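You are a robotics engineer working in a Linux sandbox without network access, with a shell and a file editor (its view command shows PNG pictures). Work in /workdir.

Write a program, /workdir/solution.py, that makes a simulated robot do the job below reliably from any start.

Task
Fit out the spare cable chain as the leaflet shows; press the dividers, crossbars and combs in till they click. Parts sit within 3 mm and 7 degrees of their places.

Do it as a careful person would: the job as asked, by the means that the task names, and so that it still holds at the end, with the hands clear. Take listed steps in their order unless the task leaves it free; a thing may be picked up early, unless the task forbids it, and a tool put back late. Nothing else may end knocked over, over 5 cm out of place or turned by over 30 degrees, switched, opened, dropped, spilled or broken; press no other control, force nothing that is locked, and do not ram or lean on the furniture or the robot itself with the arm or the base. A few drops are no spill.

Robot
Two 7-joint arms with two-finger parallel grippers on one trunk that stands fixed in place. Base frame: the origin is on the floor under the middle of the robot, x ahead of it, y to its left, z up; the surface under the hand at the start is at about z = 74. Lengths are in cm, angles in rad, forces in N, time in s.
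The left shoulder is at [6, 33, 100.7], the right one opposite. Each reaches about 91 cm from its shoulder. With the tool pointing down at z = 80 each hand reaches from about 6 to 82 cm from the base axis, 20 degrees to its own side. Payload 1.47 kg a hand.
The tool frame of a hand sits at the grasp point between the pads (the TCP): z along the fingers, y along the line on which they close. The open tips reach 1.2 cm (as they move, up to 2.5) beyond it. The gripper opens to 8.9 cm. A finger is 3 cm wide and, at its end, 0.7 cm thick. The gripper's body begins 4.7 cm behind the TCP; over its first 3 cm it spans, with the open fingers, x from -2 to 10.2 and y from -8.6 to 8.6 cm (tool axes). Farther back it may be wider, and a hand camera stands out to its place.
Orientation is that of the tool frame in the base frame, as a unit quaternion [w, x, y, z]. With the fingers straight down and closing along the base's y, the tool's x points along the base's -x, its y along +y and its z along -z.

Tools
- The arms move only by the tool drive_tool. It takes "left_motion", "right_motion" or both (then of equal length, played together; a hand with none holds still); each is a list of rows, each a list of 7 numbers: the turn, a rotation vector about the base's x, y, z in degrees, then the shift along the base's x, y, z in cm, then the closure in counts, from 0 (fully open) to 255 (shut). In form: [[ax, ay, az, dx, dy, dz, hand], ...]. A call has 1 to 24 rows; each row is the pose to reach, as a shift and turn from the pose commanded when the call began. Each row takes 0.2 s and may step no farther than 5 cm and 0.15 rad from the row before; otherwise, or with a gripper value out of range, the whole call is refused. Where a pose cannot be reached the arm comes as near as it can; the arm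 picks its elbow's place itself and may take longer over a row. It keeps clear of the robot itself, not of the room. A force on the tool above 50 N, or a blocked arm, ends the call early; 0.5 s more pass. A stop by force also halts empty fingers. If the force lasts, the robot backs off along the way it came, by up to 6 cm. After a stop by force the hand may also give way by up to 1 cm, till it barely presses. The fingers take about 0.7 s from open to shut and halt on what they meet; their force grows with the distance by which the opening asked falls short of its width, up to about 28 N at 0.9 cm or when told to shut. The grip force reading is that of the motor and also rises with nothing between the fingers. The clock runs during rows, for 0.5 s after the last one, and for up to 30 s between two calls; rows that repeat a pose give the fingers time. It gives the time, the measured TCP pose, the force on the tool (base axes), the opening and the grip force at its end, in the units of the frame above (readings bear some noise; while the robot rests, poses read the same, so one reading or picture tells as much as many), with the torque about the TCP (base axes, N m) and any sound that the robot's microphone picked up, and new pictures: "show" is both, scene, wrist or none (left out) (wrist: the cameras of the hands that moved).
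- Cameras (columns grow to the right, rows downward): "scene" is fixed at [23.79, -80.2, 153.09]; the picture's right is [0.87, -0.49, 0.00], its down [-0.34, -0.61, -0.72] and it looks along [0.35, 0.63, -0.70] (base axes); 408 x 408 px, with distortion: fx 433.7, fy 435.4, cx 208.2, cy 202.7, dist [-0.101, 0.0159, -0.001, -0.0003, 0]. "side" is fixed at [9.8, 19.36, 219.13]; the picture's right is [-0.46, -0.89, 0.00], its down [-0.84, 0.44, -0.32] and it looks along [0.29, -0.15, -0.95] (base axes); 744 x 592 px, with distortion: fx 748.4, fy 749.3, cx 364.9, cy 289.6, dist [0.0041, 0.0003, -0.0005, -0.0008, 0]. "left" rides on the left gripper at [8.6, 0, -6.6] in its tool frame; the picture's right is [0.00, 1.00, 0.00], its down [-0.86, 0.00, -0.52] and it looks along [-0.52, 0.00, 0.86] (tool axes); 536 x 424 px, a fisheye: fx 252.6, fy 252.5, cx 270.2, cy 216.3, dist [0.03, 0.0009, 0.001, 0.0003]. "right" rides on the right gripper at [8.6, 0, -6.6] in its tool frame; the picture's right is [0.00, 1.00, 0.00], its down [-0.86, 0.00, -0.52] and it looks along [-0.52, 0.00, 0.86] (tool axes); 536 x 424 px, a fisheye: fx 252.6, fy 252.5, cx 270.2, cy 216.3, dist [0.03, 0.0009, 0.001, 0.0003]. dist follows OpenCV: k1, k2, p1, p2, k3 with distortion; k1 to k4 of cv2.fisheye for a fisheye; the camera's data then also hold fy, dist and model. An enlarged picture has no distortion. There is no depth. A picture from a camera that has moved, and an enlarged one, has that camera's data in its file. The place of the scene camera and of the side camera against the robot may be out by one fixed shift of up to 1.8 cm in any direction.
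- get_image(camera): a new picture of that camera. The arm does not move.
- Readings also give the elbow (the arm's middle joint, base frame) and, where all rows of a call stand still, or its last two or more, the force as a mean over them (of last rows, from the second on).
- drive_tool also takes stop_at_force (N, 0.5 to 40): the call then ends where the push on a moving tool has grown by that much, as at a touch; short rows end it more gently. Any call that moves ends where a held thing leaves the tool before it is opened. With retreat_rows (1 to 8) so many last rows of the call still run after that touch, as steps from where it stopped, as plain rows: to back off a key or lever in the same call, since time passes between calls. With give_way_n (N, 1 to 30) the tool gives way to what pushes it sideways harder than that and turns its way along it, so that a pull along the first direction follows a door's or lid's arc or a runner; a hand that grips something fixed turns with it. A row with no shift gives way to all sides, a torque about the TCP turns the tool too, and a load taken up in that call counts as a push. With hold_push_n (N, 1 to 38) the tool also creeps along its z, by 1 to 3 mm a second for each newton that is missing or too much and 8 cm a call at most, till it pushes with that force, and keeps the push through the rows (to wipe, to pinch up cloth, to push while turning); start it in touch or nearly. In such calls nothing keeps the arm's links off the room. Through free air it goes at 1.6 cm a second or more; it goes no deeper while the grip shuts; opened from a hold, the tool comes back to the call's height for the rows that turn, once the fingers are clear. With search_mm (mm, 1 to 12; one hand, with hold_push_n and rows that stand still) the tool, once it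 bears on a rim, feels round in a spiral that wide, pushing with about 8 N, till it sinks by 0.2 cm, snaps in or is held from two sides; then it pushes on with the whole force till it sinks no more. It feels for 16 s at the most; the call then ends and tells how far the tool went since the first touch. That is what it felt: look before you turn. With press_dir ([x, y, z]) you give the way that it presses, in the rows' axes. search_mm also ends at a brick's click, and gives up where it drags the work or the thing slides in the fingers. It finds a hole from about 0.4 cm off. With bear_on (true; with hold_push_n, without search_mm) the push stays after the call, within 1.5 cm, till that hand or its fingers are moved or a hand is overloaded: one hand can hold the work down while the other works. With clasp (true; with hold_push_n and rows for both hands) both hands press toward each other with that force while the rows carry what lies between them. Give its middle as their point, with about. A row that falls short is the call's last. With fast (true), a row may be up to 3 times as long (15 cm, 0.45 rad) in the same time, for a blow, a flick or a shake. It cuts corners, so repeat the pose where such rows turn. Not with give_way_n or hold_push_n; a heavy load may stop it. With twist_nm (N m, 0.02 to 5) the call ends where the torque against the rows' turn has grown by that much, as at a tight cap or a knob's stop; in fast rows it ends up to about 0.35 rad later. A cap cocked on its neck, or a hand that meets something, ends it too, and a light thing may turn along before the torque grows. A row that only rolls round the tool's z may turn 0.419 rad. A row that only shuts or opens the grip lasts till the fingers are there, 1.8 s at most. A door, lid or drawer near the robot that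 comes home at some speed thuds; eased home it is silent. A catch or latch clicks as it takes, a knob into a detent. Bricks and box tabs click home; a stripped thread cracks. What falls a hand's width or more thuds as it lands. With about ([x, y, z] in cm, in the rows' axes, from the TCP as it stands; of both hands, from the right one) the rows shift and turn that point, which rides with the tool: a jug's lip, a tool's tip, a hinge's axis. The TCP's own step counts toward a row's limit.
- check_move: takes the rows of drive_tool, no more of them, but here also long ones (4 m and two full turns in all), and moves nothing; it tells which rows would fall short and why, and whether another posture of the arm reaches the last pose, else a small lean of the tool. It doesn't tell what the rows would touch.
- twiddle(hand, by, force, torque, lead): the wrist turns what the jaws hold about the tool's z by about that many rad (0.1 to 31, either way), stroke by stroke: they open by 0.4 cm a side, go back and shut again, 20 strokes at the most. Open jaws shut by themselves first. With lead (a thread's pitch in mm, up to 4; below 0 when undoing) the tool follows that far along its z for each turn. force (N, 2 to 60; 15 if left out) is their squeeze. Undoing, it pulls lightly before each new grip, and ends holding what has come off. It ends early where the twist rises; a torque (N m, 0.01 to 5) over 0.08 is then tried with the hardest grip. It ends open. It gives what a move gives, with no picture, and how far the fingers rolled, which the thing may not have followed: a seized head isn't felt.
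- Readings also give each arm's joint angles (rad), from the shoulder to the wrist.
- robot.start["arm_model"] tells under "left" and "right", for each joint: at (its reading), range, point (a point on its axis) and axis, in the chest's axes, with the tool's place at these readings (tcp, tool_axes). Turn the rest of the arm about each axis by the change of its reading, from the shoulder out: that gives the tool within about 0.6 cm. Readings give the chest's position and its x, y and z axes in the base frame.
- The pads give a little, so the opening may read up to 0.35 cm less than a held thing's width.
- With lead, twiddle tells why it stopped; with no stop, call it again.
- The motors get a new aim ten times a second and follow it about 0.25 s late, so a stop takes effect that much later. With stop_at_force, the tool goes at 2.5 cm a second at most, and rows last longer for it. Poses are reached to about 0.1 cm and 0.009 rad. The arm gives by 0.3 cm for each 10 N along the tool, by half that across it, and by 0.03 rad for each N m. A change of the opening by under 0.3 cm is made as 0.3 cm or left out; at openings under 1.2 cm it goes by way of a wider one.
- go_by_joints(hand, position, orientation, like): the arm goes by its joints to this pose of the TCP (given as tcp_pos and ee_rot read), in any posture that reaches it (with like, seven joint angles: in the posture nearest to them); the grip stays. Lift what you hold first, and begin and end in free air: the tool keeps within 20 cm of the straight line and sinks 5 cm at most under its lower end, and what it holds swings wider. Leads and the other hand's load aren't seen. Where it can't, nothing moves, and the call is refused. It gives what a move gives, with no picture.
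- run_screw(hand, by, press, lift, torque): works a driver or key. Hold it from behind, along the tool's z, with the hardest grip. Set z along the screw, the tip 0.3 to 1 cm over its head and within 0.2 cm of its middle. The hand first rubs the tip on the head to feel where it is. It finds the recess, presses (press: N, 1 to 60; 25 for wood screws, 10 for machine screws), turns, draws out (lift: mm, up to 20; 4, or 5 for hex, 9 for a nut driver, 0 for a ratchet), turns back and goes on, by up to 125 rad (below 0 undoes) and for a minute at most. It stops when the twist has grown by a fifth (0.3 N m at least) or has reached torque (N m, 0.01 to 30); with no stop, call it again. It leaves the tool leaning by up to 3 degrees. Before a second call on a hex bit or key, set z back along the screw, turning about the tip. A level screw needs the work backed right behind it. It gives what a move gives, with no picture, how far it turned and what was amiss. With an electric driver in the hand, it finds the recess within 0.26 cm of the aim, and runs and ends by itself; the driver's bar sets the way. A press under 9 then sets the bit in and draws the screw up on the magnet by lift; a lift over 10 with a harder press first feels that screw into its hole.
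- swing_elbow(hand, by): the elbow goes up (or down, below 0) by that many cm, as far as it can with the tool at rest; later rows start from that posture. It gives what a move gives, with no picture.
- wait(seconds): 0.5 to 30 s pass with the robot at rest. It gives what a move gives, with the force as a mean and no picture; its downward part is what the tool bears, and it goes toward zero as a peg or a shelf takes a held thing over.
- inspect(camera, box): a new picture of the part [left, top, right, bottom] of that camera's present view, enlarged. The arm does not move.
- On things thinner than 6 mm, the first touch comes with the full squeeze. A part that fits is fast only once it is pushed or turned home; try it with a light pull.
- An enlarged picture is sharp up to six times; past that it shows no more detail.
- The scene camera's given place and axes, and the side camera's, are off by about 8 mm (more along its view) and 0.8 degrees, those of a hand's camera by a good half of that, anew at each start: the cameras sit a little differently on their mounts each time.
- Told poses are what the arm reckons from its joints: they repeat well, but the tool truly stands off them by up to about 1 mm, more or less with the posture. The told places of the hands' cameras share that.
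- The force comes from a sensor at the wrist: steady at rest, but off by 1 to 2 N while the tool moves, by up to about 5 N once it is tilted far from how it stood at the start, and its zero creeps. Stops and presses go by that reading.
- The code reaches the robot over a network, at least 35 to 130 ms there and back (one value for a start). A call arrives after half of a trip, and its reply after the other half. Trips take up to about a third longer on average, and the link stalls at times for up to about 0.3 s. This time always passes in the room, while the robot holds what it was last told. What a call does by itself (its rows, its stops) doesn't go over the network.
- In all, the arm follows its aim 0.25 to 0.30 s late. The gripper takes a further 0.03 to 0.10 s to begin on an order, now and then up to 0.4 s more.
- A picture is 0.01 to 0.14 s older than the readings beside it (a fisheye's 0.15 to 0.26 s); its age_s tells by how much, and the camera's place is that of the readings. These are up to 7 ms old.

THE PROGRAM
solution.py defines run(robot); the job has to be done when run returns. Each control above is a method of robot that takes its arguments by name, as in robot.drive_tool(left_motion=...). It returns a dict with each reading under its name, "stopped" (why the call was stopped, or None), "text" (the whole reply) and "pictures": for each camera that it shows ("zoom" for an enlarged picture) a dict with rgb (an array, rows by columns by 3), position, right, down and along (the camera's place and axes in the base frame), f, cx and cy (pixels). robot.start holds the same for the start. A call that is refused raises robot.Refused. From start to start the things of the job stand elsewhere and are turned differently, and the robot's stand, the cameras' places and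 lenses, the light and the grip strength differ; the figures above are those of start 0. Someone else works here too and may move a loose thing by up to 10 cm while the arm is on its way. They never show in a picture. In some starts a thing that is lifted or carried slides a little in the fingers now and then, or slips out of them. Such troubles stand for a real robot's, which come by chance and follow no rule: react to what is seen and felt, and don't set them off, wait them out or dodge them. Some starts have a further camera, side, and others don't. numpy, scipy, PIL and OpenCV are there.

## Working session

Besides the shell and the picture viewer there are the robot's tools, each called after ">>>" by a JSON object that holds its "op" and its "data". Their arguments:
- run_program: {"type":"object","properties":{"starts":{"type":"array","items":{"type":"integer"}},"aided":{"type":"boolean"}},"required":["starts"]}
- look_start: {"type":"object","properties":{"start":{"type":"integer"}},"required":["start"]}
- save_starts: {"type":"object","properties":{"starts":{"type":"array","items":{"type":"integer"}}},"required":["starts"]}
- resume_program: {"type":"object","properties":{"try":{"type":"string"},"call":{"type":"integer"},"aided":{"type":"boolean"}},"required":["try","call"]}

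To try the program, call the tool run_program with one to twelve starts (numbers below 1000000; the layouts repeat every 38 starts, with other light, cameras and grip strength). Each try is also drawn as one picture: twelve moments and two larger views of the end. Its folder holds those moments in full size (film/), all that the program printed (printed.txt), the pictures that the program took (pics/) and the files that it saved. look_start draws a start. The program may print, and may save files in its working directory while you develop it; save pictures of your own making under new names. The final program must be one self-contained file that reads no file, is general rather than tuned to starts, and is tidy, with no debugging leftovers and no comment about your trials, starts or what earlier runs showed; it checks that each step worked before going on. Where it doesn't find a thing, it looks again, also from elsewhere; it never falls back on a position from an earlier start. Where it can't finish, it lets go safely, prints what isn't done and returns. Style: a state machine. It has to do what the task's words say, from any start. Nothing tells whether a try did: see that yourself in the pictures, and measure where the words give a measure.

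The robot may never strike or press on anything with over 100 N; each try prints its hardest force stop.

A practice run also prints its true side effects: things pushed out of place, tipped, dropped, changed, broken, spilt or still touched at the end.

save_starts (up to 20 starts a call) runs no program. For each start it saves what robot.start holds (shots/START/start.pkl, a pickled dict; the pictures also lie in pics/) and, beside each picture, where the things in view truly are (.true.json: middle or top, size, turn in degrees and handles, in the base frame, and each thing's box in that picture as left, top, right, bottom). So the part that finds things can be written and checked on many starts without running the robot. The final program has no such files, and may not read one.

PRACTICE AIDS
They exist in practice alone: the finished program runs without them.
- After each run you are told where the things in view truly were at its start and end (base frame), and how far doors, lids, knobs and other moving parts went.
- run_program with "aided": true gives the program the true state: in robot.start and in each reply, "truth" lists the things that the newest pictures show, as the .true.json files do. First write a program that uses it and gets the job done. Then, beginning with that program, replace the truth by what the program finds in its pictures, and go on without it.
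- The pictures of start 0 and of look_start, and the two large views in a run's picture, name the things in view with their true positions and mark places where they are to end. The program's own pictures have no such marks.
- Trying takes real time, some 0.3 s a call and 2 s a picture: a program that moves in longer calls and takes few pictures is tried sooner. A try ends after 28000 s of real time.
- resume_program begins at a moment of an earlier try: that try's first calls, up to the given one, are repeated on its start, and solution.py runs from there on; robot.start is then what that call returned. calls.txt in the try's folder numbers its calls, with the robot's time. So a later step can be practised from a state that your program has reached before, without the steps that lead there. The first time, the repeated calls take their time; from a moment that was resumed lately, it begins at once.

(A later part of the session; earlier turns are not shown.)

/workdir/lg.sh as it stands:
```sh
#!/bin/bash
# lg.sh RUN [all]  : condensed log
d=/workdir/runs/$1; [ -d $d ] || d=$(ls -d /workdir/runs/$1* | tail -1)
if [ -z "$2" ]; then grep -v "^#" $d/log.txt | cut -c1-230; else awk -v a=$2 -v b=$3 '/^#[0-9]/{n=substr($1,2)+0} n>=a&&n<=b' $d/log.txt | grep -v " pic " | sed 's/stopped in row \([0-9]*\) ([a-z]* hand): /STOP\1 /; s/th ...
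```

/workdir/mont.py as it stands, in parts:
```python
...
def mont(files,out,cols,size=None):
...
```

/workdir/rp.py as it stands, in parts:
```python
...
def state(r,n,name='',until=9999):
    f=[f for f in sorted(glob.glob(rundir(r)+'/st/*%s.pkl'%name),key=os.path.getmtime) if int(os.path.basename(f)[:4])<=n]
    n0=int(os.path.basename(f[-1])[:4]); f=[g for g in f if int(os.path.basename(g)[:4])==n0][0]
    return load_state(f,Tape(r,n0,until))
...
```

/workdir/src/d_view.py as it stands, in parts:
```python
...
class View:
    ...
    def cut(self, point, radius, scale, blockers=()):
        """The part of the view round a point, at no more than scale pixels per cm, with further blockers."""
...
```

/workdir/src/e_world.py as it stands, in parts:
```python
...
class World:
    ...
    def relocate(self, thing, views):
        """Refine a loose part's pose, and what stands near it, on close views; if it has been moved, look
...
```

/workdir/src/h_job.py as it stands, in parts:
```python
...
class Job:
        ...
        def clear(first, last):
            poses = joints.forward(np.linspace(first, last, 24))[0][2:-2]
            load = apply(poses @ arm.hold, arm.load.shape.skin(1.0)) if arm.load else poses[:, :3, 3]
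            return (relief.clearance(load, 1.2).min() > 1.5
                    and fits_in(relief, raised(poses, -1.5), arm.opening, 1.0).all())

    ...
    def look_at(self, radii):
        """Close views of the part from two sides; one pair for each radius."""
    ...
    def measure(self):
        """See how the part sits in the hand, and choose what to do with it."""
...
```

>>> {"op": "run_program", "data": {"starts": [35,37,59,69,67,38], "aided": true}}

```text
start 35: the program ran to its end; ended at 1654 s after 1322 calls; force stops 0; side effects: none; picture: runs/036_start35/film.png
truly, at the start (base frame, cm): chain shelf middle [73.0, -24.5, 76.1], turned -86.0 degrees; chain shelf middle [73.5, -31.1, 76.1], turned -86.0 degrees; chain divider middle [50.5, -41.1, 74.4], turned -42.0 degrees; chain divider middle [53.9, -29.2, 74.4], turned -22.0 degrees; chain divider middle [58.4, -41.0, 74.4], turned -118.0 degrees; chain divider middle [51.5, -7.2, 74.4], turned -78.0 degrees; chain crossbar middle [53.5, 32.8, 74.7], turned -88.0 degrees; chain crossbar middle [40.5, 15.2, 74.7], turned -97.0 degrees; chain crossbar middle [53.5, 47.8, 74.7], turned -174.0 degrees; chain crossbar middle [68.5, 38.5, 74.7], turned 178.0 degrees; chain crossbar middle [76.1, 35.0, 74.7], turned 176.0 degrees; tie comb middle [71.4, 11.6, 74.6], turned -4.0 degrees; tie comb middle [62.9, -14.7, 75.8], turned -70.0 degrees
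truly, at the end (base frame, cm): chain shelf middle [61.5, 11.2, 77.4], turned 90.0 degrees; chain shelf middle [61.5, -1.2, 77.4], turned 90.0 degrees; chain divider middle [63.3, 11.2, 76.8], turned -90.0 degrees; chain divider middle [59.7, -1.2, 76.8], turned 90.0 degrees; chain divider middle [59.7, 11.2, 76.8], turned 90.0 degrees; chain divider middle [63.3, -1.2, 76.8], turned -90.0 degrees; chain crossbar middle [61.5, 11.2, 79.1], turned -90.0 degrees; chain crossbar middle [61.5, -7.4, 79.1], turned -90.0 degrees; chain crossbar middle [61.5, 17.4, 79.1], turned 90.0 degrees; chain crossbar middle [61.5, 5.0, 79.1], turned 90.0 degrees; chain crossbar middle [61.5, -1.2, 79.1], turned 90.0 degrees; tie comb middle [61.5, 23.7, 76.5], turned 90.0 degrees; tie comb middle [61.5, -13.7, 76.5], turned -90.0 degrees; divider holder middle [66.5, -28.3, 74.9], turned -86.0 degrees
align: let go for practice
pick: the fingers met something on their way to the divider
insert: let go for practice
align: let go for practice
align: let go for practice
push: the comb does not click

start 37: the program ran to its end; ended at 1675 s after 1359 calls; force stops 1, the hardest at 50 N; side effects: none; picture: runs/036_start37/film.png
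truly, at the start (base frame, cm): chain shelf middle [69.4, -26.1, 76.1], turned -73.0 degrees; chain shelf middle [71.3, -32.4, 76.1], turned -73.0 degrees; chain divider middle [55.8, -12.4, 75.6], turned -142.0 degrees; chain divider middle [43.9, 7.4, 74.4], turned -166.0 degrees; chain divider middle [34.4, -4.7, 74.4], turned -138.0 degrees; chain divider middle [44.5, -19.3, 74.4], turned -22.0 degrees; chain crossbar middle [44.4, 35.5, 74.7], turned -164.0 degrees; chain crossbar middle [79.1, 28.2, 74.7], turned 7.0 degrees; chain crossbar middle [65.1, 30.8, 74.7], turned 10.0 degrees; chain crossbar middle [36.1, 14.4, 74.7], turned 4.0 degrees; chain crossbar middle [76.0, 43.5, 74.7], turned -23.0 degrees; tie comb middle [49.2, 25.2, 74.6], turned -87.0 degrees; tie comb middle [55.8, 9.7, 75.8], turned -29.0 degrees
truly, at the end (base frame, cm): chain shelf middle [56.5, -6.2, 77.4], turned 90.0 degrees; chain shelf middle [56.5, 6.2, 77.4], turned 90.0 degrees; chain divider middle [54.7, 6.2, 76.8], turned -90.0 degrees; chain divider middle [54.7, -6.2, 76.8], turned 90.0 degrees; chain divider middle [58.3, 6.2, 76.8], turned -90.0 degrees; chain divider middle [58.3, -6.2, 76.8], turned -90.0 degrees; chain crossbar middle [56.5, 12.4, 79.1], turned -90.0 degrees; chain crossbar middle [56.5, -6.2, 79.1], turned 90.0 degrees; chain crossbar middle [56.5, 0.0, 79.1], turned 90.0 degrees; chain crossbar middle [56.5, -12.4, 79.1], turned -90.0 degrees; chain crossbar middle [56.5, 6.2, 79.1], turned -90.0 degrees; tie comb middle [56.5, 18.7, 76.5], turned -90.0 degrees; tie comb middle [56.5, -18.7, 76.5], turned -90.0 degrees; divider holder middle [63.8, -31.2, 74.9], turned -73.0 degrees
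align: let go for practice
align: let go for practice
nudge: the left arm fell 0.4 cm and 1 degrees short
align: let go for practice
push: the crossbar does not click
push: the crossbar does not click
push: the crossbar does not click
align: let go for practice

start 59: the program ran to its end; ended at 1496 s after 1160 calls; force stops 0; side effects: none; picture: runs/036_start59/film.png
truly, at the start (base frame, cm): chain shelf middle [81.0, -38.2, 76.1], turned -107.0 degrees; chain shelf middle [79.1, -44.5, 76.1], turned -107.0 degrees; chain divider middle [53.5, -22.6, 74.7], turned 9.0 degrees; chain divider middle [56.5, -28.6, 74.4], turned -26.0 degrees; chain divider middle [51.9, -2.2, 74.4], turned 172.0 degrees; chain divider middle [48.7, -11.6, 74.4], turned 98.0 degrees; chain crossbar middle [58.4, 21.4, 74.7], turned 76.0 degrees; chain crossbar middle [41.4, 12.5, 74.7], turned 103.0 degrees; chain crossbar middle [46.1, 24.5, 74.7], turned 6.0 degrees; chain crossbar middle [67.7, 36.0, 74.7], turned 32.0 degrees; chain crossbar middle [75.1, 17.5, 74.7], turned -24.0 degrees; tie comb middle [81.3, 27.9, 74.6], turned -65.0 degrees; tie comb middle [63.2, -17.8, 75.8], turned 3.0 degrees; comb holder middle [76.0, -5.0, 74.8], turned -90.0 degrees
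truly, at the end (base frame, cm): chain shelf middle [61.4, -11.2, 77.4], turned 90.0 degrees; chain shelf middle [61.5, 1.2, 77.4], turned 90.0 degrees; chain divider middle [59.7, -11.2, 76.8], turned 90.0 degrees; chain divider middle [63.3, -11.2, 76.8], turned 90.0 degrees; chain divider middle [59.7, 1.2, 76.8], turned -90.0 degrees; chain divider middle [63.3, 1.2, 76.8], turned -90.0 degrees; chain crossbar middle [61.5, -5.0, 79.1], turned 90.0 degrees; chain crossbar middle [61.5, -17.4, 79.1], turned 90.0 degrees; chain crossbar middle [61.5, 7.4, 79.1], turned 90.0 degrees; chain crossbar middle [61.5, 1.2, 79.1], turned 90.0 degrees; chain crossbar middle [61.5, -11.2, 79.1], turned 90.0 degrees; tie comb middle [61.5, 13.7, 76.5], turned 89.0 degrees; tie comb middle [61.5, -23.7, 76.5], turned -90.0 degrees; divider holder middle [73.6, -39.3, 74.9], turned -107.0 degrees
align: let go for practice
align: let go for practice
pick: the jaws shut to 0.0 cm on the crossbar, not to 2.2
align: let go for practice
align: let go for practice

start 69: the program ran to its end; ended at 917 s after 791 calls; force stops 0; side effects: none; picture: runs/036_start69/film.png
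truly, at the start (base frame, cm): chain shelf middle [72.1, -19.8, 76.1], turned -91.0 degrees; chain shelf middle [72.1, -26.4, 76.1], turned -91.0 degrees; chain divider middle [43.5, 13.3, 74.4], turned -178.0 degrees; chain divider middle [58.1, -34.6, 74.4], turned -147.0 degrees; chain divider middle [48.4, -21.3, 74.4], turned 141.0 degrees; chain divider middle [59.5, 8.7, 75.5], turned -1.0 degrees; chain crossbar middle [91.7, 41.6, 74.7], turned 49.0 degrees; chain crossbar middle [70.9, 32.8, 74.7], turned 124.0 degrees; chain crossbar middle [42.8, 47.2, 74.7], turned 58.0 degrees; chain crossbar middle [39.0, 23.1, 74.7], turned 26.0 degrees; chain crossbar middle [66.9, 51.1, 74.7], turned 151.0 degrees; tie comb middle [56.1, 37.6, 74.6], turned 28.0 degrees; tie comb middle [34.3, 5.0, 74.6], turned -91.0 degrees; divider holder middle [65.3, -23.0, 74.9], turned -91.0 degrees; comb holder middle [71.0, 10.0, 74.8], turned -90.0 degrees
truly, at the end (base frame, cm): 
insert: let go for practice
align: let go for practice
decide: no way to get at the shelf
decide: no way to get at the shelf
decide: no way to get at the shelf
decide: no way to get at the shelf
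decide: no way to get at the shelf
decide: no way to get at the shelf
decide: no way to get at the shelf
decide: no way to get at the shelf
decide: no way to get at the shelf
decide: no way to get at the shelf
decide: no way to get at the shelf
decide: no way to get at the shelf
decide: no way to get at the shelf
decide: no way to get at the shelf
decide: no way to get at the shelf
decide: no way to get at the shelf
decide: no way to get at the shelf
decide: no way to get at the shelf
Not done: 1 x shelf
Not done: 5 x crossbar
Not done: 2 x comb

start 67: the program ran to its end; ended at 992 s after 852 calls; force stops 0; side effects: none; picture: runs/036_start67/film.png
truly, at the start (base frame, cm): chain shelf middle [64.8, -16.0, 76.1], turned -90.0 degrees; chain shelf middle [64.7, -22.6, 76.1], turned -90.0 degrees; chain divider middle [53.4, -5.3, 75.6], turned 9.0 degrees; chain divider middle [34.1, -3.2, 74.4], turned -37.0 degrees; chain divider middle [47.6, 7.1, 74.7], turned -34.0 degrees; chain divider middle [75.3, -13.5, 74.4], turned -30.0 degrees; chain crossbar middle [64.8, 47.6, 74.7], turned -149.0 degrees; chain crossbar middle [74.4, 34.4, 74.7], turned -77.0 degrees; chain crossbar middle [91.8, 39.9, 74.7], turned 90.0 degrees; chain crossbar middle [42.2, 34.4, 74.7], turned -146.0 degrees; chain crossbar middle [51.7, 39.0, 74.7], turned -157.0 degrees; tie comb middle [45.3, -2.0, 74.8], turned 168.0 degrees; tie comb middle [65.8, 24.5, 74.9], turned 0.0 degrees; divider holder middle [58.0, -19.3, 74.9], turned -90.0 degrees
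truly, at the end (base frame, cm): chain shelf middle [56.6, 0.8, 74.6], turned -98.0 degrees; chain shelf middle [56.6, 16.2, 77.4], turned -90.0 degrees; chain divider middle [58.3, 16.2, 76.8], turned 90.0 degrees; chain divider middle [54.7, 16.2, 76.8], turned 90.0 degrees; chain divider middle [54.7, 3.8, 76.8], turned -90.0 degrees; chain divider middle [58.3, 3.8, 76.8], turned 90.0 degrees; chain crossbar middle [64.8, 47.6, 74.7], turned -149.0 degrees; chain crossbar middle [74.4, 34.4, 74.7], turned -77.0 degrees; chain crossbar middle [91.8, 39.9, 74.7], turned 90.0 degrees; chain crossbar middle [42.2, 34.4, 74.7], turned -146.0 degrees; chain crossbar middle [51.7, 39.0, 74.7], turned -157.0 degrees; tie comb middle [45.3, -2.0, 74.8], turned 168.0 degrees; tie comb middle [65.8, 24.5, 74.9], turned 0.0 degrees; divider holder middle [58.0, -19.3, 74.9], turned -90.0 degrees
align: let go for practice
insert: let go for practice
decide: no way to get at the shelf
decide: no way to get at the shelf
decide: no way to get at the shelf
decide: no way to get at the shelf
decide: no way to get at the shelf
decide: no way to get at the shelf
decide: no way to get at the shelf
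decide: no way to get at the shelf
decide: no way to get at the shelf
decide: no way to get at the shelf
decide: no way to get at the shelf
decide: no way to get at the shelf
decide: no way to get at the shelf
decide: no way to get at the shelf
decide: no way to get at the shelf
decide: no way to get at the shelf
decide: no way to get at the shelf
decide: no way to get at the shelf
decide: no way to get at the shelf
Not done: 1 x shelf
Not done: 5 x crossbar
Not done: 2 x comb

start 38: the program ran to its end; ended at 1650 s after 1319 calls; force stops 0; side effects: none; picture: runs/036_start38/film.png
truly, at the start (base frame, cm): chain shelf middle [73.6, -27.3, 76.1], turned -90.0 degrees; chain shelf middle [73.7, -33.9, 76.1], turned -90.0 degrees; chain divider middle [61.2, -19.3, 75.6], turned 101.0 degrees; chain divider middle [71.5, -49.0, 74.4], turned 37.0 degrees; chain divider middle [43.2, -42.5, 74.4], turned -123.0 degrees; chain divider middle [63.6, -3.2, 75.7], turned -112.0 degrees; chain crossbar middle [62.2, 34.1, 74.7], turned -1.0 degrees; chain crossbar middle [48.9, -1.3, 74.7], turned -27.0 degrees; chain crossbar middle [88.8, 26.5, 74.7], turned -128.0 degrees; chain crossbar middle [35.4, 15.5, 74.7], turned -162.0 degrees; chain crossbar middle [44.0, 35.5, 74.7], turned -7.0 degrees; tie comb middle [71.2, 34.7, 74.6], turned 68.0 degrees; tie comb middle [78.6, 21.8, 74.6], turned 139.0 degrees; divider holder middle [66.9, -30.6, 74.9], turned -90.0 degrees
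truly, at the end (base frame, cm): chain shelf middle [61.5, -6.2, 77.4], turned -90.0 degrees; chain shelf middle [61.4, 6.2, 77.4], turned -90.0 degrees; chain divider middle [63.3, -6.2, 76.8], turned 90.0 degrees; chain divider middle [59.7, 6.2, 76.8], turned -90.0 degrees; chain divider middle [59.7, -6.2, 76.8], turned -90.0 degrees; chain divider middle [63.3, 6.2, 76.8], turned -90.0 degrees; chain crossbar middle [61.5, 6.2, 79.1], turned -90.0 degrees; chain crossbar middle [61.5, -6.2, 79.1], turned -90.0 degrees; chain crossbar middle [61.5, 0.0, 79.1], turned 90.0 degrees; chain crossbar middle [61.5, -12.4, 79.1], turned 90.0 degrees; chain crossbar middle [61.5, 12.4, 79.1], turned -90.0 degrees; tie comb middle [61.5, -18.7, 76.5], turned 90.0 degrees; tie comb middle [61.5, 18.7, 76.5], turned -90.0 degrees; divider holder middle [66.8, -30.6, 74.9], turned -90.0 degrees
pick: the fingers met something on their way to the divider
insert: let go for practice
insert: let go for practice
pick: the fingers met something on their way to the crossbar
insert: let go for practice
pick: the fingers met something on their way to the comb
align: let go for practice
```

```bash
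cd /workdir; ./lg.sh 036_start37 | grep -v "refit\|verify" | awk '/XDROP/{n++} n>=2' | sed -n 1,175p | cut -c1-200
```

```text
!! XDROP ('shelf', 1) align
!! align: let go for practice
== recover shelf call 519 cpu 64 setbacks 1
== locate shelf call 521 cpu 64 setbacks 1
    relocate True 0.85 d[-1.61  1.01 -0.19] r[-157.4  -45.8   -6.5] at [55.49 -2.68 75.05] tilt 16 truth-d [0.11 0.08 0.05] tilt 18 (0.6s)
== decide shelf call 529 cpu 64 setbacks 1
    pick None (0.0s)
    nudge ('cost 31.7', 'left', array([-2.2,  1.2]), 'tilt 11', 'moves', array([-1.2,  0.8]), 'turn 52') (1.2s)
== nudge shelf call 529 cpu 66 setbacks 1
== locate shelf call 541 cpu 66 setbacks 1.5
    relocate True 0.83 d[-0.67 -0.4  -0.41] r[  1.8  -3.2 -36.3] at [53.73 -2.33 75.13] tilt 17 truth-d [0.07 0.03 0.07] tilt 18 (0.7s)
== decide shelf call 550 cpu 67 setbacks 1.5
    pick right lay pinch0 cost 19.9 gap 0.5 tilt 17 bite 0.16 (0.2s)
    nudge ('cost 31.6', 'left', array([-1.4,  1.4]), 'tilt 27', 'moves', array([-0.3,  1.5]), 'turn 39') (1.2s)
== pick shelf call 550 cpu 68 setbacks 1.5
== measure shelf call 562 cpu 68 setbacks 1.5
    see 0.92 n134 d[-0.    0.15 -0.01] r[0.2 2.3 0.3] hold [-1.96  0.    2.31] truth-d [-0.01  0.03  0.08] tilt 19 (0.1s)
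== lay shelf call 564 cpu 69 setbacks 1.5
== locate shelf call 569 cpu 69 setbacks 2.0
    relocate True 0.79 d[-0.08 -0.02 -0.03] r[ 0.  -0.1  0.1] at [40.    0.09 74.18] tilt 0 truth-d [0.1  0.11 0.02] tilt 0 (0.1s)
== decide shelf call 578 cpu 69 setbacks 2.0
    pick right pass pinch0 cost 8.2 gap 1.3 tilt 0 bite 0.16 (0.9s)
== pick shelf call 578 cpu 70 setbacks 2.0
== measure shelf call 589 cpu 70 setbacks 2.0
    see 0.89 n119 d[ 0.01 -0.03  0.01] r[ 0.1  0.1 -0.2] hold [ 0.03 -0.01  2.28] truth-d [0.   0.09 0.07] tilt 0 (0.1s)
== hand_over shelf call 591 cpu 70 setbacks 2.0
    see 0.89 n117 d[-0.05 -0.01  0.09] r[ 0.3  0.  -0.2] hold [-0.03  0.01  2.35] truth-d [0.03 0.01 0.03] tilt 90 (0.1s)
== measure shelf call 606 cpu 71 setbacks 2.0
    see 0.94 n163 d[-0.02  0.   -0.03] r[ 0.1  0.3 -0.1] hold [-0.02  0.    0.82] truth-d [-0.01  0.04  0.02] tilt 90 (0.1s)
== carry shelf call 608 cpu 71 setbacks 2.0
== align shelf call 609 cpu 71 setbacks 2.0
    see 0.91 n162 d[-0.03  0.01 -0.03] r[ 0.1  0.2 -0. ] hold [-0.03  0.01  0.82] truth-d [-0.02 -0.08 -0.01] tilt 180 (0.1s)
== insert shelf call 616 cpu 71 setbacks 2.0
== let_go shelf call 618 cpu 71 setbacks 2.0
== check shelf call 620 cpu 71 setbacks 2.0
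== choose shelf call 623 cpu 71 setbacks 0
== locate crossbar call 623 cpu 72 setbacks 0
    relocate True 0.96 d[-0.03 -0.01 -0.02] r[ -0.   0. 180.] at [65.01 30.75 74.69] tilt 0 truth-d [0.09 0.05 0.01] tilt 0 (0.2s)
== decide crossbar call 631 cpu 72 setbacks 0
    pick left set pinch0 cost 1.1 gap 1.3 tilt 0 bite 1.13 (0.9s)
== pick crossbar call 631 cpu 73 setbacks 0
== measure crossbar call 641 cpu 73 setbacks 0
    see 0.92 n151 d[0.   0.06 0.  ] r[-0.3 -0.1 -0.1] hold [-0.01 -0.    1.96] truth-d [-0.05 -0.02 -0.03] tilt 1 (0.1s)
== carry crossbar call 643 cpu 73 setbacks 0
== align crossbar call 644 cpu 73 setbacks 0
    see 0.86 n151 d[ 0.    0.06 -0.01] r[-0.3 -0.1 -0.1] hold [-0.02  0.    1.96] truth-d [ 0.02 -0.02 -0.01] tilt 0 (0.1s)
== insert crossbar call 651 cpu 74 setbacks 0
== press crossbar call 653 cpu 74 setbacks 0
== let_go crossbar call 658 cpu 74 setbacks 0
== check crossbar call 661 cpu 74 setbacks 0
== choose crossbar call 665 cpu 74 setbacks 0
== locate crossbar call 665 cpu 74 setbacks 0
    relocate True 0.85 d[ 0.05  0.07 -0.03] r[   0.     0.  -179.9] at [36.11 14.45 74.68] tilt 0 truth-d [-0.01 -0.05  0.02] tilt 0 (0.2s)
== decide crossbar call 672 cpu 74 setbacks 0
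    pick right set pinch0 cost 1.1 gap 1.3 tilt 0 bite 1.13 (1.2s)
== pick crossbar call 672 cpu 76 setbacks 0
== measure crossbar call 683 cpu 76 setbacks 0
    see 0.70 n167 d[-0.1  -0.03 -0.01] r[ 0.1  1.  -0. ] hold [-0.03 -0.04  1.87] truth-d [0.03 0.04 0.01] tilt 0 (0.2s)
== carry crossbar call 685 cpu 76 setbacks 0
== align crossbar call 686 cpu 76 setbacks 0
    see 0.78 n150 d[-0.27  0.01  0.02] r[0.3 1.7 0.1] hold [-0.2  -0.01  1.91] truth-d [0.18 0.05 0.  ] tilt 1 (0.2s)
== insert crossbar call 693 cpu 76 setbacks 0
== press crossbar call 696 cpu 76 setbacks 0
== let_go crossbar call 702 cpu 76 setbacks 0
== check crossbar call 705 cpu 76 setbacks 0
== choose crossbar call 708 cpu 77 setbacks 0
== locate crossbar call 708 cpu 77 setbacks 0
    relocate True 0.82 d[ 0.02  0.07 -0.02] r[ 0.  0. -0.] at [44.4  35.52 74.68] tilt 0 truth-d [-0.   -0.02  0.02] tilt 0 (0.2s)
== decide crossbar call 716 cpu 77 setbacks 0
    pick left set pinch0 cost 1.1 gap 1.3 tilt 0 bite 1.13 (1.0s)
== pick crossbar call 716 cpu 78 setbacks 0
== measure crossbar call 726 cpu 78 setbacks 0
    see 0.93 n150 d[-0.01  0.    0.  ] r[-0.  -0.1  0.1] hold [ 0.   -0.    1.98] truth-d [-0.   -0.09 -0.  ] tilt 0 (0.1s)
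== carry crossbar call 728 cpu 78 setbacks 0
== align crossbar call 729 cpu 78 setbacks 0
    see 0.87 n150 d[-0.01  0.   -0.01] r[-0.  -0.1  0.1] hold [-0.    0.    1.97] truth-d [ 0.   -0.02  0.01] tilt 0 (0.1s)
== insert crossbar call 736 cpu 79 setbacks 0
== press crossbar call 738 cpu 79 setbacks 0
== let_go crossbar call 743 cpu 79 setbacks 0
== check crossbar call 746 cpu 79 setbacks 0
== choose crossbar call 749 cpu 79 setbacks 0
== locate crossbar call 749 cpu 79 setbacks 0
    relocate True 0.87 d[ 0.    0.06 -0.01] r[-0.1 -0.  -0. ] at [79.03 28.19 74.68] tilt 0 truth-d [0.07 0.01 0.02] tilt 0 (0.2s)
== decide crossbar call 757 cpu 79 setbacks 0
    pick None (0.2s)
    nudge ('cost 2.5', 'left', array([-5.8, -1.6]), 'tilt 21', 'moves', array([-5.3, -1.1]), 'turn 2') (2.5s)
== nudge crossbar call 757 cpu 82 setbacks 0
!! nudge: the left arm fell 0.4 cm and 1 degrees short
== recover crossbar call 761 cpu 82 setbacks 1
== locate crossbar call 762 cpu 82 setbacks 1
    relocate True 0.87 d[-0.01 -0.03  0.  ] r[ 0.  0. -0.] at [79.02 28.16 74.68] tilt 0 truth-d [0.08 0.04 0.02] tilt 0 (0.2s)
== decide crossbar call 769 cpu 83 setbacks 1
    pick None (0.2s)
    nudge ('cost 3.0', 'left', array([-3.5, -2. ]), 'tilt 19', 'moves', array([-1.1, -0.5]), 'turn 23') (2.5s)
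== nudge crossbar call 769 cpu 85 setbacks 1
== locate crossbar call 781 cpu 85 setbacks 1.5
    relocate True 0.89 d[-0.58 -0.47 -0.  ] r[   0.    -0.  -179.2] at [77.21 27.18 74.68] tilt 0 truth-d [-0.01  0.02  0.02] tilt 0 (0.4s)
== decide crossbar call 789 cpu 86 setbacks 1.5
    pick left set pinch0 cost 2.6 gap 1.3 tilt 15 bite 0.78 (0.3s)
== pick crossbar call 789 cpu 86 setbacks 1.5
== measure crossbar call 800 cpu 87 setbacks 1.5
    see 0.88 n138 d[0.02 0.02 0.  ] r[ 0. -0. -0.] hold [ 0.04 -0.    2.73] truth-d [-0.02 -0.04  0.11] tilt 0 (0.1s)
== carry crossbar call 802 cpu 87 setbacks 1.5
== align crossbar call 803 cpu 87 setbacks 1.5
    see 0.91 n137 d[ 0.01  0.02 -0.09] r[-0.  0. -0.] hold [ 0.03 -0.    2.64] truth-d [0.01 0.   0.07] tilt 0 (0.1s)
== insert crossbar call 811 cpu 87 setbacks 1.5
== press crossbar call 813 cpu 87 setbacks 1.5
== let_go crossbar call 818 cpu 87 setbacks 1.5
== check crossbar call 821 cpu 87 setbacks 1.5
== choose crossbar call 824 cpu 87 setbacks 0
== locate crossbar call 824 cpu 87 setbacks 0
    relocate True 0.93 d[-0.01  0.04 -0.01] r[-0.  -0.   0.1] at [75.97 43.55 74.67] tilt 0 truth-d [ 0.03 -0.05  0.03] tilt 0 (0.2s)
== decide crossbar call 832 cpu 88 setbacks 0
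    pick left set pinch0 cost 2.7 gap 1.3 tilt 0 bite 0.63 (0.3s)
== pick crossbar call 832 cpu 88 setbacks 0
== measure crossbar call 843 cpu 88 setbacks 0
    see 0.94 n151 d[-0.01 -0.02  0.  ] r[ 0.  -0.1  0. ] hold [ 0.01 -0.    2.42] truth-d [-0.01  0.05  0.04] tilt 0 (0.1s)
== carry crossbar call 845 cpu 88 setbacks 0
== align crossbar call 846 cpu 88 setbacks 0
!! XDROP ('crossbar', 4) align
!! align: let go for practice
== recover crossbar call 851 cpu 88 setbacks 1
== locate crossbar call 853 cpu 88 setbacks 1
    relocate True 0.86 d[ 1.21 -2.79 -1.77] r[ 46.6   2.  170.3] at [55.86  2.96 77.3 ] tilt 31 truth-d [ 0.44 -0.06  0.6 ] tilt 150 (2.5s)
== locate crossbar call 860 cpu 91 setbacks 1.25
    relocate True 0.81 d[0.04 0.01 0.25] r[-1.2  0.7  0.6] at [55.9   2.97 77.55] tilt 31 truth-d [ 0.4  -0.07  0.35] tilt 150 (1.1s)
== decide crossbar call 867 cpu 93 setbacks 1.25
    pick right pass pinch0 cost 5.5 gap 1.3 tilt 44 bite 1.13 (0.6s)
== pick crossbar call 867 cpu 93 setbacks 1.25
== measure crossbar call 878 cpu 93 setbacks 1.25
    see 0.68 n121 d[ 0.07 -0.09  0.07] r[ 0.6 -4.9  0.3] hold [ 0.14 -0.1   7.1 ] truth-d [0.21 0.01 0.43] tilt 150 (0.2s)
== hand_over crossbar call 880 cpu 94 setbacks 1.25
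    see 0.58 n122 d[0.01 0.02 0.01] r[-0.2  0.2  0.2] hold [ 0.15 -0.08  7.11] truth-d [0.22 0.39 0.39] tilt 137 (0.2s)
== measure crossbar call 897 cpu 94 setbacks 1.25
    see 0.79 n153 d[-0.08 -0.02  0.05] r[ 0.8 -3.7  0. ] hold [-0.08 -0.02  2.51] truth-d [0.22 0.45 0.47] tilt 137 (0.2s)
== carry crossbar call 899 cpu 95 setbacks 1.25
== align crossbar call 900 cpu 95 setbacks 1.25
    see 0.77 n151 d[-0.    0.03  0.01] r[-0.7  0.  -0.1] hold [-0.08  0.01  2.52] truth-d [ 0.03 -0.05  0.6 ] tilt 180 (0.1s)
== insert crossbar call 907 cpu 95 setbacks 1.25
== press crossbar call 909 cpu 95 setbacks 1.25
== let_go crossbar call 917 cpu 95 setbacks 1.25
== check crossbar call 920 cpu 95 setbacks 1.25
== push crossbar call 923 cpu 95 setbacks 1.25
!! push: the crossbar does not click
== recover crossbar call 941 cpu 95 setbacks 2.25
== choose crossbar call 942 cpu 95 setbacks 2.25
== locate crossbar call 942 cpu 95 setbacks 2.25
    relocate True 0.87 d[ 0.04 -0.04 -0.02] r[0.  0.1 0. ] at [56.51  6.19 79.07] tilt 0  (0.4s)
== decide crossbar call 949 cpu 96 setbacks 2.25
    pick left set pinch0 cost 1.3 gap 1.3 tilt 0 bite 0.63 (0.5s)
== pick crossbar call 949 cpu 97 setbacks 2.25
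== measure crossbar call 959 cpu 97 setbacks 2.25
    see 0.80 n150 d[-0.   -0.05 -0.  ] r[ 0.2 -0.  -0.1] hold [ 0.01 -0.01  2.47] truth-d [0.01 0.04 0.73] tilt 180 (0.1s)
== carry crossbar call 961 cpu 97 setbacks 2.25
== align crossbar call 962 cpu 97 setbacks 2.25
    see 0.79 n151 d[-0.   -0.05 -0.  ] r[ 0.2 -0.  -0.1] hold [ 0.01 -0.01  2.47] truth-d [ 0.02 -0.01  0.74] tilt 180 (0.1s)
== insert crossbar call 969 cpu 97 setbacks 2.25
== press crossbar call 971 cpu 97 setbacks 2.25
== let_go crossbar call 979 cpu 97 setbacks 2.25
== check crossbar call 982 cpu 97 setbacks 2.25
== push crossbar call 985 cpu 97 setbacks 2.25
!! push: the crossbar does not click
== recover crossbar call 1003 cpu 98 setbacks 3.25
== locate crossbar call 1004 cpu 98 setbacks 3.25
    relocate True 0.87 d[ 0.05  0.05 -0.01] r[ 0.  0. -0.] at [56.52  6.26 79.07] tilt 0  (0.4s)
== decide crossbar call 1011 cpu 98 setbacks 3.25
    pick left set pinch0 cost 1.3 gap 1.3 tilt 0 bite 0.63 (0.5s)
== pick crossbar call 1011 cpu 99 setbacks 3.25
== measure crossbar call 1021 cpu 99 setbacks 3.25
    see 0.85 n151 d[ 0.02 -0.05  0.  ] r[ 0.  -0.   0.1] hold [-0.01  0.    2.47] truth-d [ 0.   -0.05  0.77] tilt 180 (0.1s)
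== carry crossbar call 1023 cpu 99 setbacks 3.25
== align crossbar call 1024 cpu 99 setbacks 3.25
    see 0.83 n151 d[ 0.01 -0.05  0.  ] r[0.1 0.  0.1] hold [-0.02  0.    2.47] truth-d [-0.   -0.05  0.7 ] tilt 180 (0.1s)
== insert crossbar call 1031 cpu 99 setbacks 3.25
== press crossbar call 1034 cpu 99 setbacks 3.25
```

```bash
cd /workdir && ./lg.sh 036_start37 1034 1160 | grep -v "refit\|verify" | cut -c1-200 | grep -v "go_by\|^#[0-9]* [0-9]* drive . [0-9]*  \[.*F \[[-0-9., ]*\] w [0-9.]* [0-9.]* $" ; ./lg.sh 036_start37 | grep -n "STOP\|50" | head -0; grep -n "above\|exceed\|50 N" runs/036_start37/log.txt | head -5
cat > t19.py <<'E'
exec(open('rp.py').read())
ims=[]
for n in (853,860,942):
    job=state('036_37',n,'locate'); t=job.thing; views=next(job.look_at((5,))); job.world.relocate(t,views)
    for v in views:
        c=v.cut(t.place,7,40); ims.append(cv2.resize(c.rgb[...,::-1],(400,400)))
for n in (878,959):
    job=state('036_37',n,'measure'); FITS.clear(); job.arm.measure(); v=FITS[-1][2].views[0]; ims.append(cv2.resize(v.rgb[...,::-1],(400,400)))
mont(ims,'v/a.png',4)
E
python t19.py | grep -v "^#"
```

```text
#1034 1296 drive l 1 {'hold_push_n': 8, 'search_mm': 5, 'press_dir': [0, 0, -1]} [56.42, 6.23, 81.55] F [-0.4, -0.6, 1.5] w 2.21 28.0 STOP1 it sank and bears again, or is held from two sides the left 
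== press crossbar call 1034 cpu 99 setbacks 3.25
== let_go crossbar call 1042 cpu 99 setbacks 3.25
== check crossbar call 1045 cpu 99 setbacks 3.25
== push crossbar call 1049 cpu 100 setbacks 3.25
#1057 1320 drive l 10 {sf: 5} [56.43, 6.28, 82.27] F [0.0, -0.1, 1.3] w 0.0 22.0 STOP10 force
#1065 1327 drive l 3  [56.31, 6.34, 82.27] F [0.0, -0.4, 1.1] w 0.0 22.8 STOP3 the force on the tool passed its limit at 50 N (the readings are from after the stop) stops so far: 1, the hardest at 50 
#1066 1328 drive l 1  [56.34, 6.28, 84.84] F [0.0, -0.4, 0.5] w 0.0 22.3  stops so far: 1, the hardest at 50 N
!! push: the crossbar does not click
== recover crossbar call 1066 cpu 100 setbacks 4.25
#1067 1330 drive l 4  [56.37, 6.35, 87.78] F [0.1, -0.5, 0.5] w 0.0 22.6  stops so far: 1, the hardest at 50 N
== survey crossbar call 1067 cpu 100 setbacks 4.25
#1069 wait stops so far: 1, the hardest at 50 N
#1073 wait stops so far: 1, the hardest at 50 N
#1077 wait stops so far: 1, the hardest at 50 N
#1081 wait stops so far: 1, the hardest at 50 N
#1085 wait stops so far: 1, the hardest at 50 N
#1089 wait stops so far: 1, the hardest at 50 N
#1094 wait stops so far: 1, the hardest at 50 N
#1098 wait stops so far: 1, the hardest at 50 N
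#1102 wait stops so far: 1, the hardest at 50 N
#1106 wait stops so far: 1, the hardest at 50 N
#1110 wait stops so far: 1, the hardest at 50 N
#1114 wait stops so far: 1, the hardest at 50 N
    update ('[56.47 -0.   73.99] r[-0.   0.  -0.1]', 16, 'leafl [91.6 -7.8 74. ] 0.76 | divid [ 63.7 -31.2  74. ] 0.77 | comb  [71.1 -0.  74. ] 0.60 | comb [49.2 25.2 74.6] 0.87 | comb [ 38.  -30.   7
== choose crossbar call 1116 cpu 101 setbacks 4.25
== locate crossbar call 1116 cpu 101 setbacks 4.25
#1119 1373 drive l 1  [54.52, 14.49, 95.78] F [-0.3, -0.4, 0.6] w 0.0 22.3  stops so far: 1, the hardest at 50 N
#1120 1374 drive l 1  [54.5, 14.26, 95.81] F [0.1, -0.4, 0.6] w 0.0 22.8  stops so far: 1, the hardest at 50 N
#1121 wait stops so far: 1, the hardest at 50 N
#1123 1376 drive l 3  [48.12, 7.9, 95.82] F [0.3, -0.3, 0.7] w 0.0 22.0  stops so far: 1, the hardest at 50 N
#1124 wait stops so far: 1, the hardest at 50 N
    relocate True 0.84 d[-0.12  0.04  0.7 ] r[-180.     0.1   -0.1] at [56.36  6.24 79.78] tilt 180  (2.1s)
== decide crossbar call 1125 cpu 104 setbacks 4.25
    pick right pass pinch0 cost 5.1 gap 1.3 tilt 30 bite 0.78 (2.7s)
== pick crossbar call 1125 cpu 106 setbacks 4.25
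#1128 1387 drive r 2  [54.72, 6.29, 89.6] F [-1.0, 1.1, 0.5] w 3.49 0.0  stops so far: 1, the hardest at 50 N
#1129 1388 drive r 1  [54.72, 6.29, 89.61] F [-0.9, 1.0, 0.5] w 3.49 0.1  stops so far: 1, the hardest at 50 N
#1130 wait stops so far: 1, the hardest at 50 N
#1132 1390 drive r 2  [57.8, 6.1, 84.4] F [-1.0, 1.0, 0.3] w 3.49 0.1  stops so far: 1, the hardest at 50 N
#1133 1393 drive r 10 {sf: 5} [59.37, 6.14, 81.8] F [-1.3, 1.0, 0.6] w 3.49 0.1  stops so far: 1, the hardest at 50 N
#1134 1394 drive r 2  [59.29, 6.11, 81.81] F [-1.4, 0.6, 0.6] w 2.21 27.6  stops so far: 1, the hardest at 50 N
#1135 1396 drive r 8 {sf: 12} [59.3, 6.15, 85.78] F [-1.1, 1.0, 0.2] w 2.21 28.2  stops so far: 1, the hardest at 50 N
#1136 1398 drive r 1  [59.36, 6.12, 89.0] F [-1.1, 1.1, 0.4] w 2.21 28.1  stops so far: 1, the hardest at 50 N
== measure crossbar call 1136 cpu 107 setbacks 4.25
#1137 wait stops so far: 1, the hardest at 50 N
    see 0.78 n158 d[ 0.   -0.01  0.15] r[-0.5  2.9  0.1] hold [-3.53  0.02  0.43] truth-d [-0.2   0.1   0.15] tilt 180 (0.2s)
== hand_over crossbar call 1138 cpu 107 setbacks 4.25
#1141 wait stops so far: 1, the hardest at 50 N
    see 0.80 n137 d[-0.   -0.01 -0.  ] r[ 0.4 -0.  -0.3] hold [-3.53  0.01  0.43] truth-d [ 0.17 -0.02  0.12] tilt 82 (0.1s)
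#1143 1406 drive l 2  [36.02, 40.02, 100.0] F [0.1, -0.2, 0.6] w 3.19 0.1  stops so far: 1, the hardest at 50 N
#1145 1410 drive l 3  [53.48, 7.39, 92.75] F [-0.2, -1.4, -0.8] w 3.19 0.2  stops so far: 1, the hardest at 50 N
#1146 1411 drive l 1  [53.44, 7.2, 92.9] F [-0.5, -1.2, -0.5] w 3.19 0.2  stops so far: 1, the hardest at 50 N
#1147 wait stops so far: 1, the hardest at 50 N
#1149 1413 drive l 1  [53.05, 5.28, 92.62] F [-0.3, -1.6, -0.5] w 3.19 0.1  stops so far: 1, the hardest at 50 N
#1150 1416 drive l 10 {sf: 5} [52.45, 2.37, 92.25] F [-0.5, -1.3, -0.4] w 3.19 0.0  stops so far: 1, the hardest at 50 N
#1151 1417 drive l 2  [52.45, 2.38, 92.28] F [-0.7, -1.3, 0.0] w 2.21 28.0  stops so far: 1, the hardest at 50 N
#1152 1418 drive r 2  [49.05, -1.24, 90.33] F [-1.0, 1.0, 0.9] w 3.28 0.1  stops so far: 1, the hardest at 50 N
#1153 1419 drive r 2  [50.33, -7.01, 91.09] F [-0.9, 1.2, 0.8] w 3.28 0.1  stops so far: 1, the hardest at 50 N
#1154 1420 drive r 3  [50.23, -15.08, 91.04] F [-1.0, 1.0, 1.0] w 3.28 0.0  stops so far: 1, the hardest at 50 N
== measure crossbar call 1155 cpu 107 setbacks 4.25
#1156 wait stops so far: 1, the hardest at 50 N
    see 0.81 n150 d[-0.01 -0.    0.1 ] r[-0.   0.   0.2] hold [-0.01 -0.    2.56] truth-d [0.17 0.12 0.12] tilt 82 (0.1s)
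== carry crossbar call 1157 cpu 107 setbacks 4.25
== align crossbar call 1159 cpu 107 setbacks 4.25
#1160 1429 drive l 1  [56.47, 6.23, 89.34] F [0.1, -0.5, 0.2] w 2.21 27.7  stops so far: 1, the hardest at 50 N
1290:#1065 1327 drive l 3  [56.31, 6.34, 82.27] F [0.0, -0.4, 1.1] w 0.0 22.8 stopped in row 3 (left hand): the force on the tool passed its limit at 50 N (the readings are from after the stop); the commanded pose is now the measured one stops so far: 1, the hardest at 50 N
1291:#1066 1328 drive l 1  [56.34, 6.28, 84.84] F [0.0, -0.4, 0.5] w 0.0 22.3  stops so far: 1, the hardest at 50 N
1294:#1067 1330 drive l 4  [56.37, 6.35, 87.78] F [0.1, -0.5, 0.5] w 0.0 22.6  stops so far: 1, the hardest at 50 N
1296:#1068 1332 go_by l 0  [46.95, 29.06, 104.76] F [0.5, -0.3, 0.8] w 0.0 22.0  stops so far: 1, the hardest at 50 N
1297:#1069 wait stops so far: 1, the hardest at 50 N
    refit_chain True 0.82 n641 moved [-0.03  0.04  0.02] now [56.44  0.04 74.  ] r[-0.   0.  -0.1] (0.1s)
    relocate True 0.86 d[ 1.21 -2.79 -1.77] r[ 46.6   2.  170.3] at [55.86  2.96 77.3 ] tilt 31 truth-d [ 0.44 -0.06  0.6 ] tilt 150 (2.4s)
    refit_chain True 0.91 n669 moved [0.06 0.01 0.01] now [56.5   0.05 74.  ] r[-0. -0. -0.] (0.1s)
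    relocate True 0.81 d[0.04 0.01 0.25] r[-1.2  0.7  0.6] at [55.9   2.97 77.55] tilt 31 truth-d [ 0.4  -0.07  0.35] tilt 150 (1.0s)
    refit_chain True 0.85 n630 moved [ 0.01 -0.03 -0.02] now [56.48 -0.   73.98] r[-0.  0. -0.] (0.1s)
    relocate True 0.87 d[ 0.04 -0.04 -0.02] r[0.  0.1 0. ] at [56.51  6.19 79.07] tilt 0  (0.4s)
    see 0.68 n121 d[ 0.07 -0.09  0.07] r[ 0.6 -4.9  0.3] hold [ 0.14 -0.1   7.1 ] truth-d [0.21 0.01 0.43] tilt 150 (0.2s)
    see 0.80 n150 d[-0.   -0.05 -0.  ] r[ 0.2 -0.  -0.1] hold [ 0.01 -0.01  2.47] truth-d [0.01 0.04 0.73] tilt 180 (0.1s)
```

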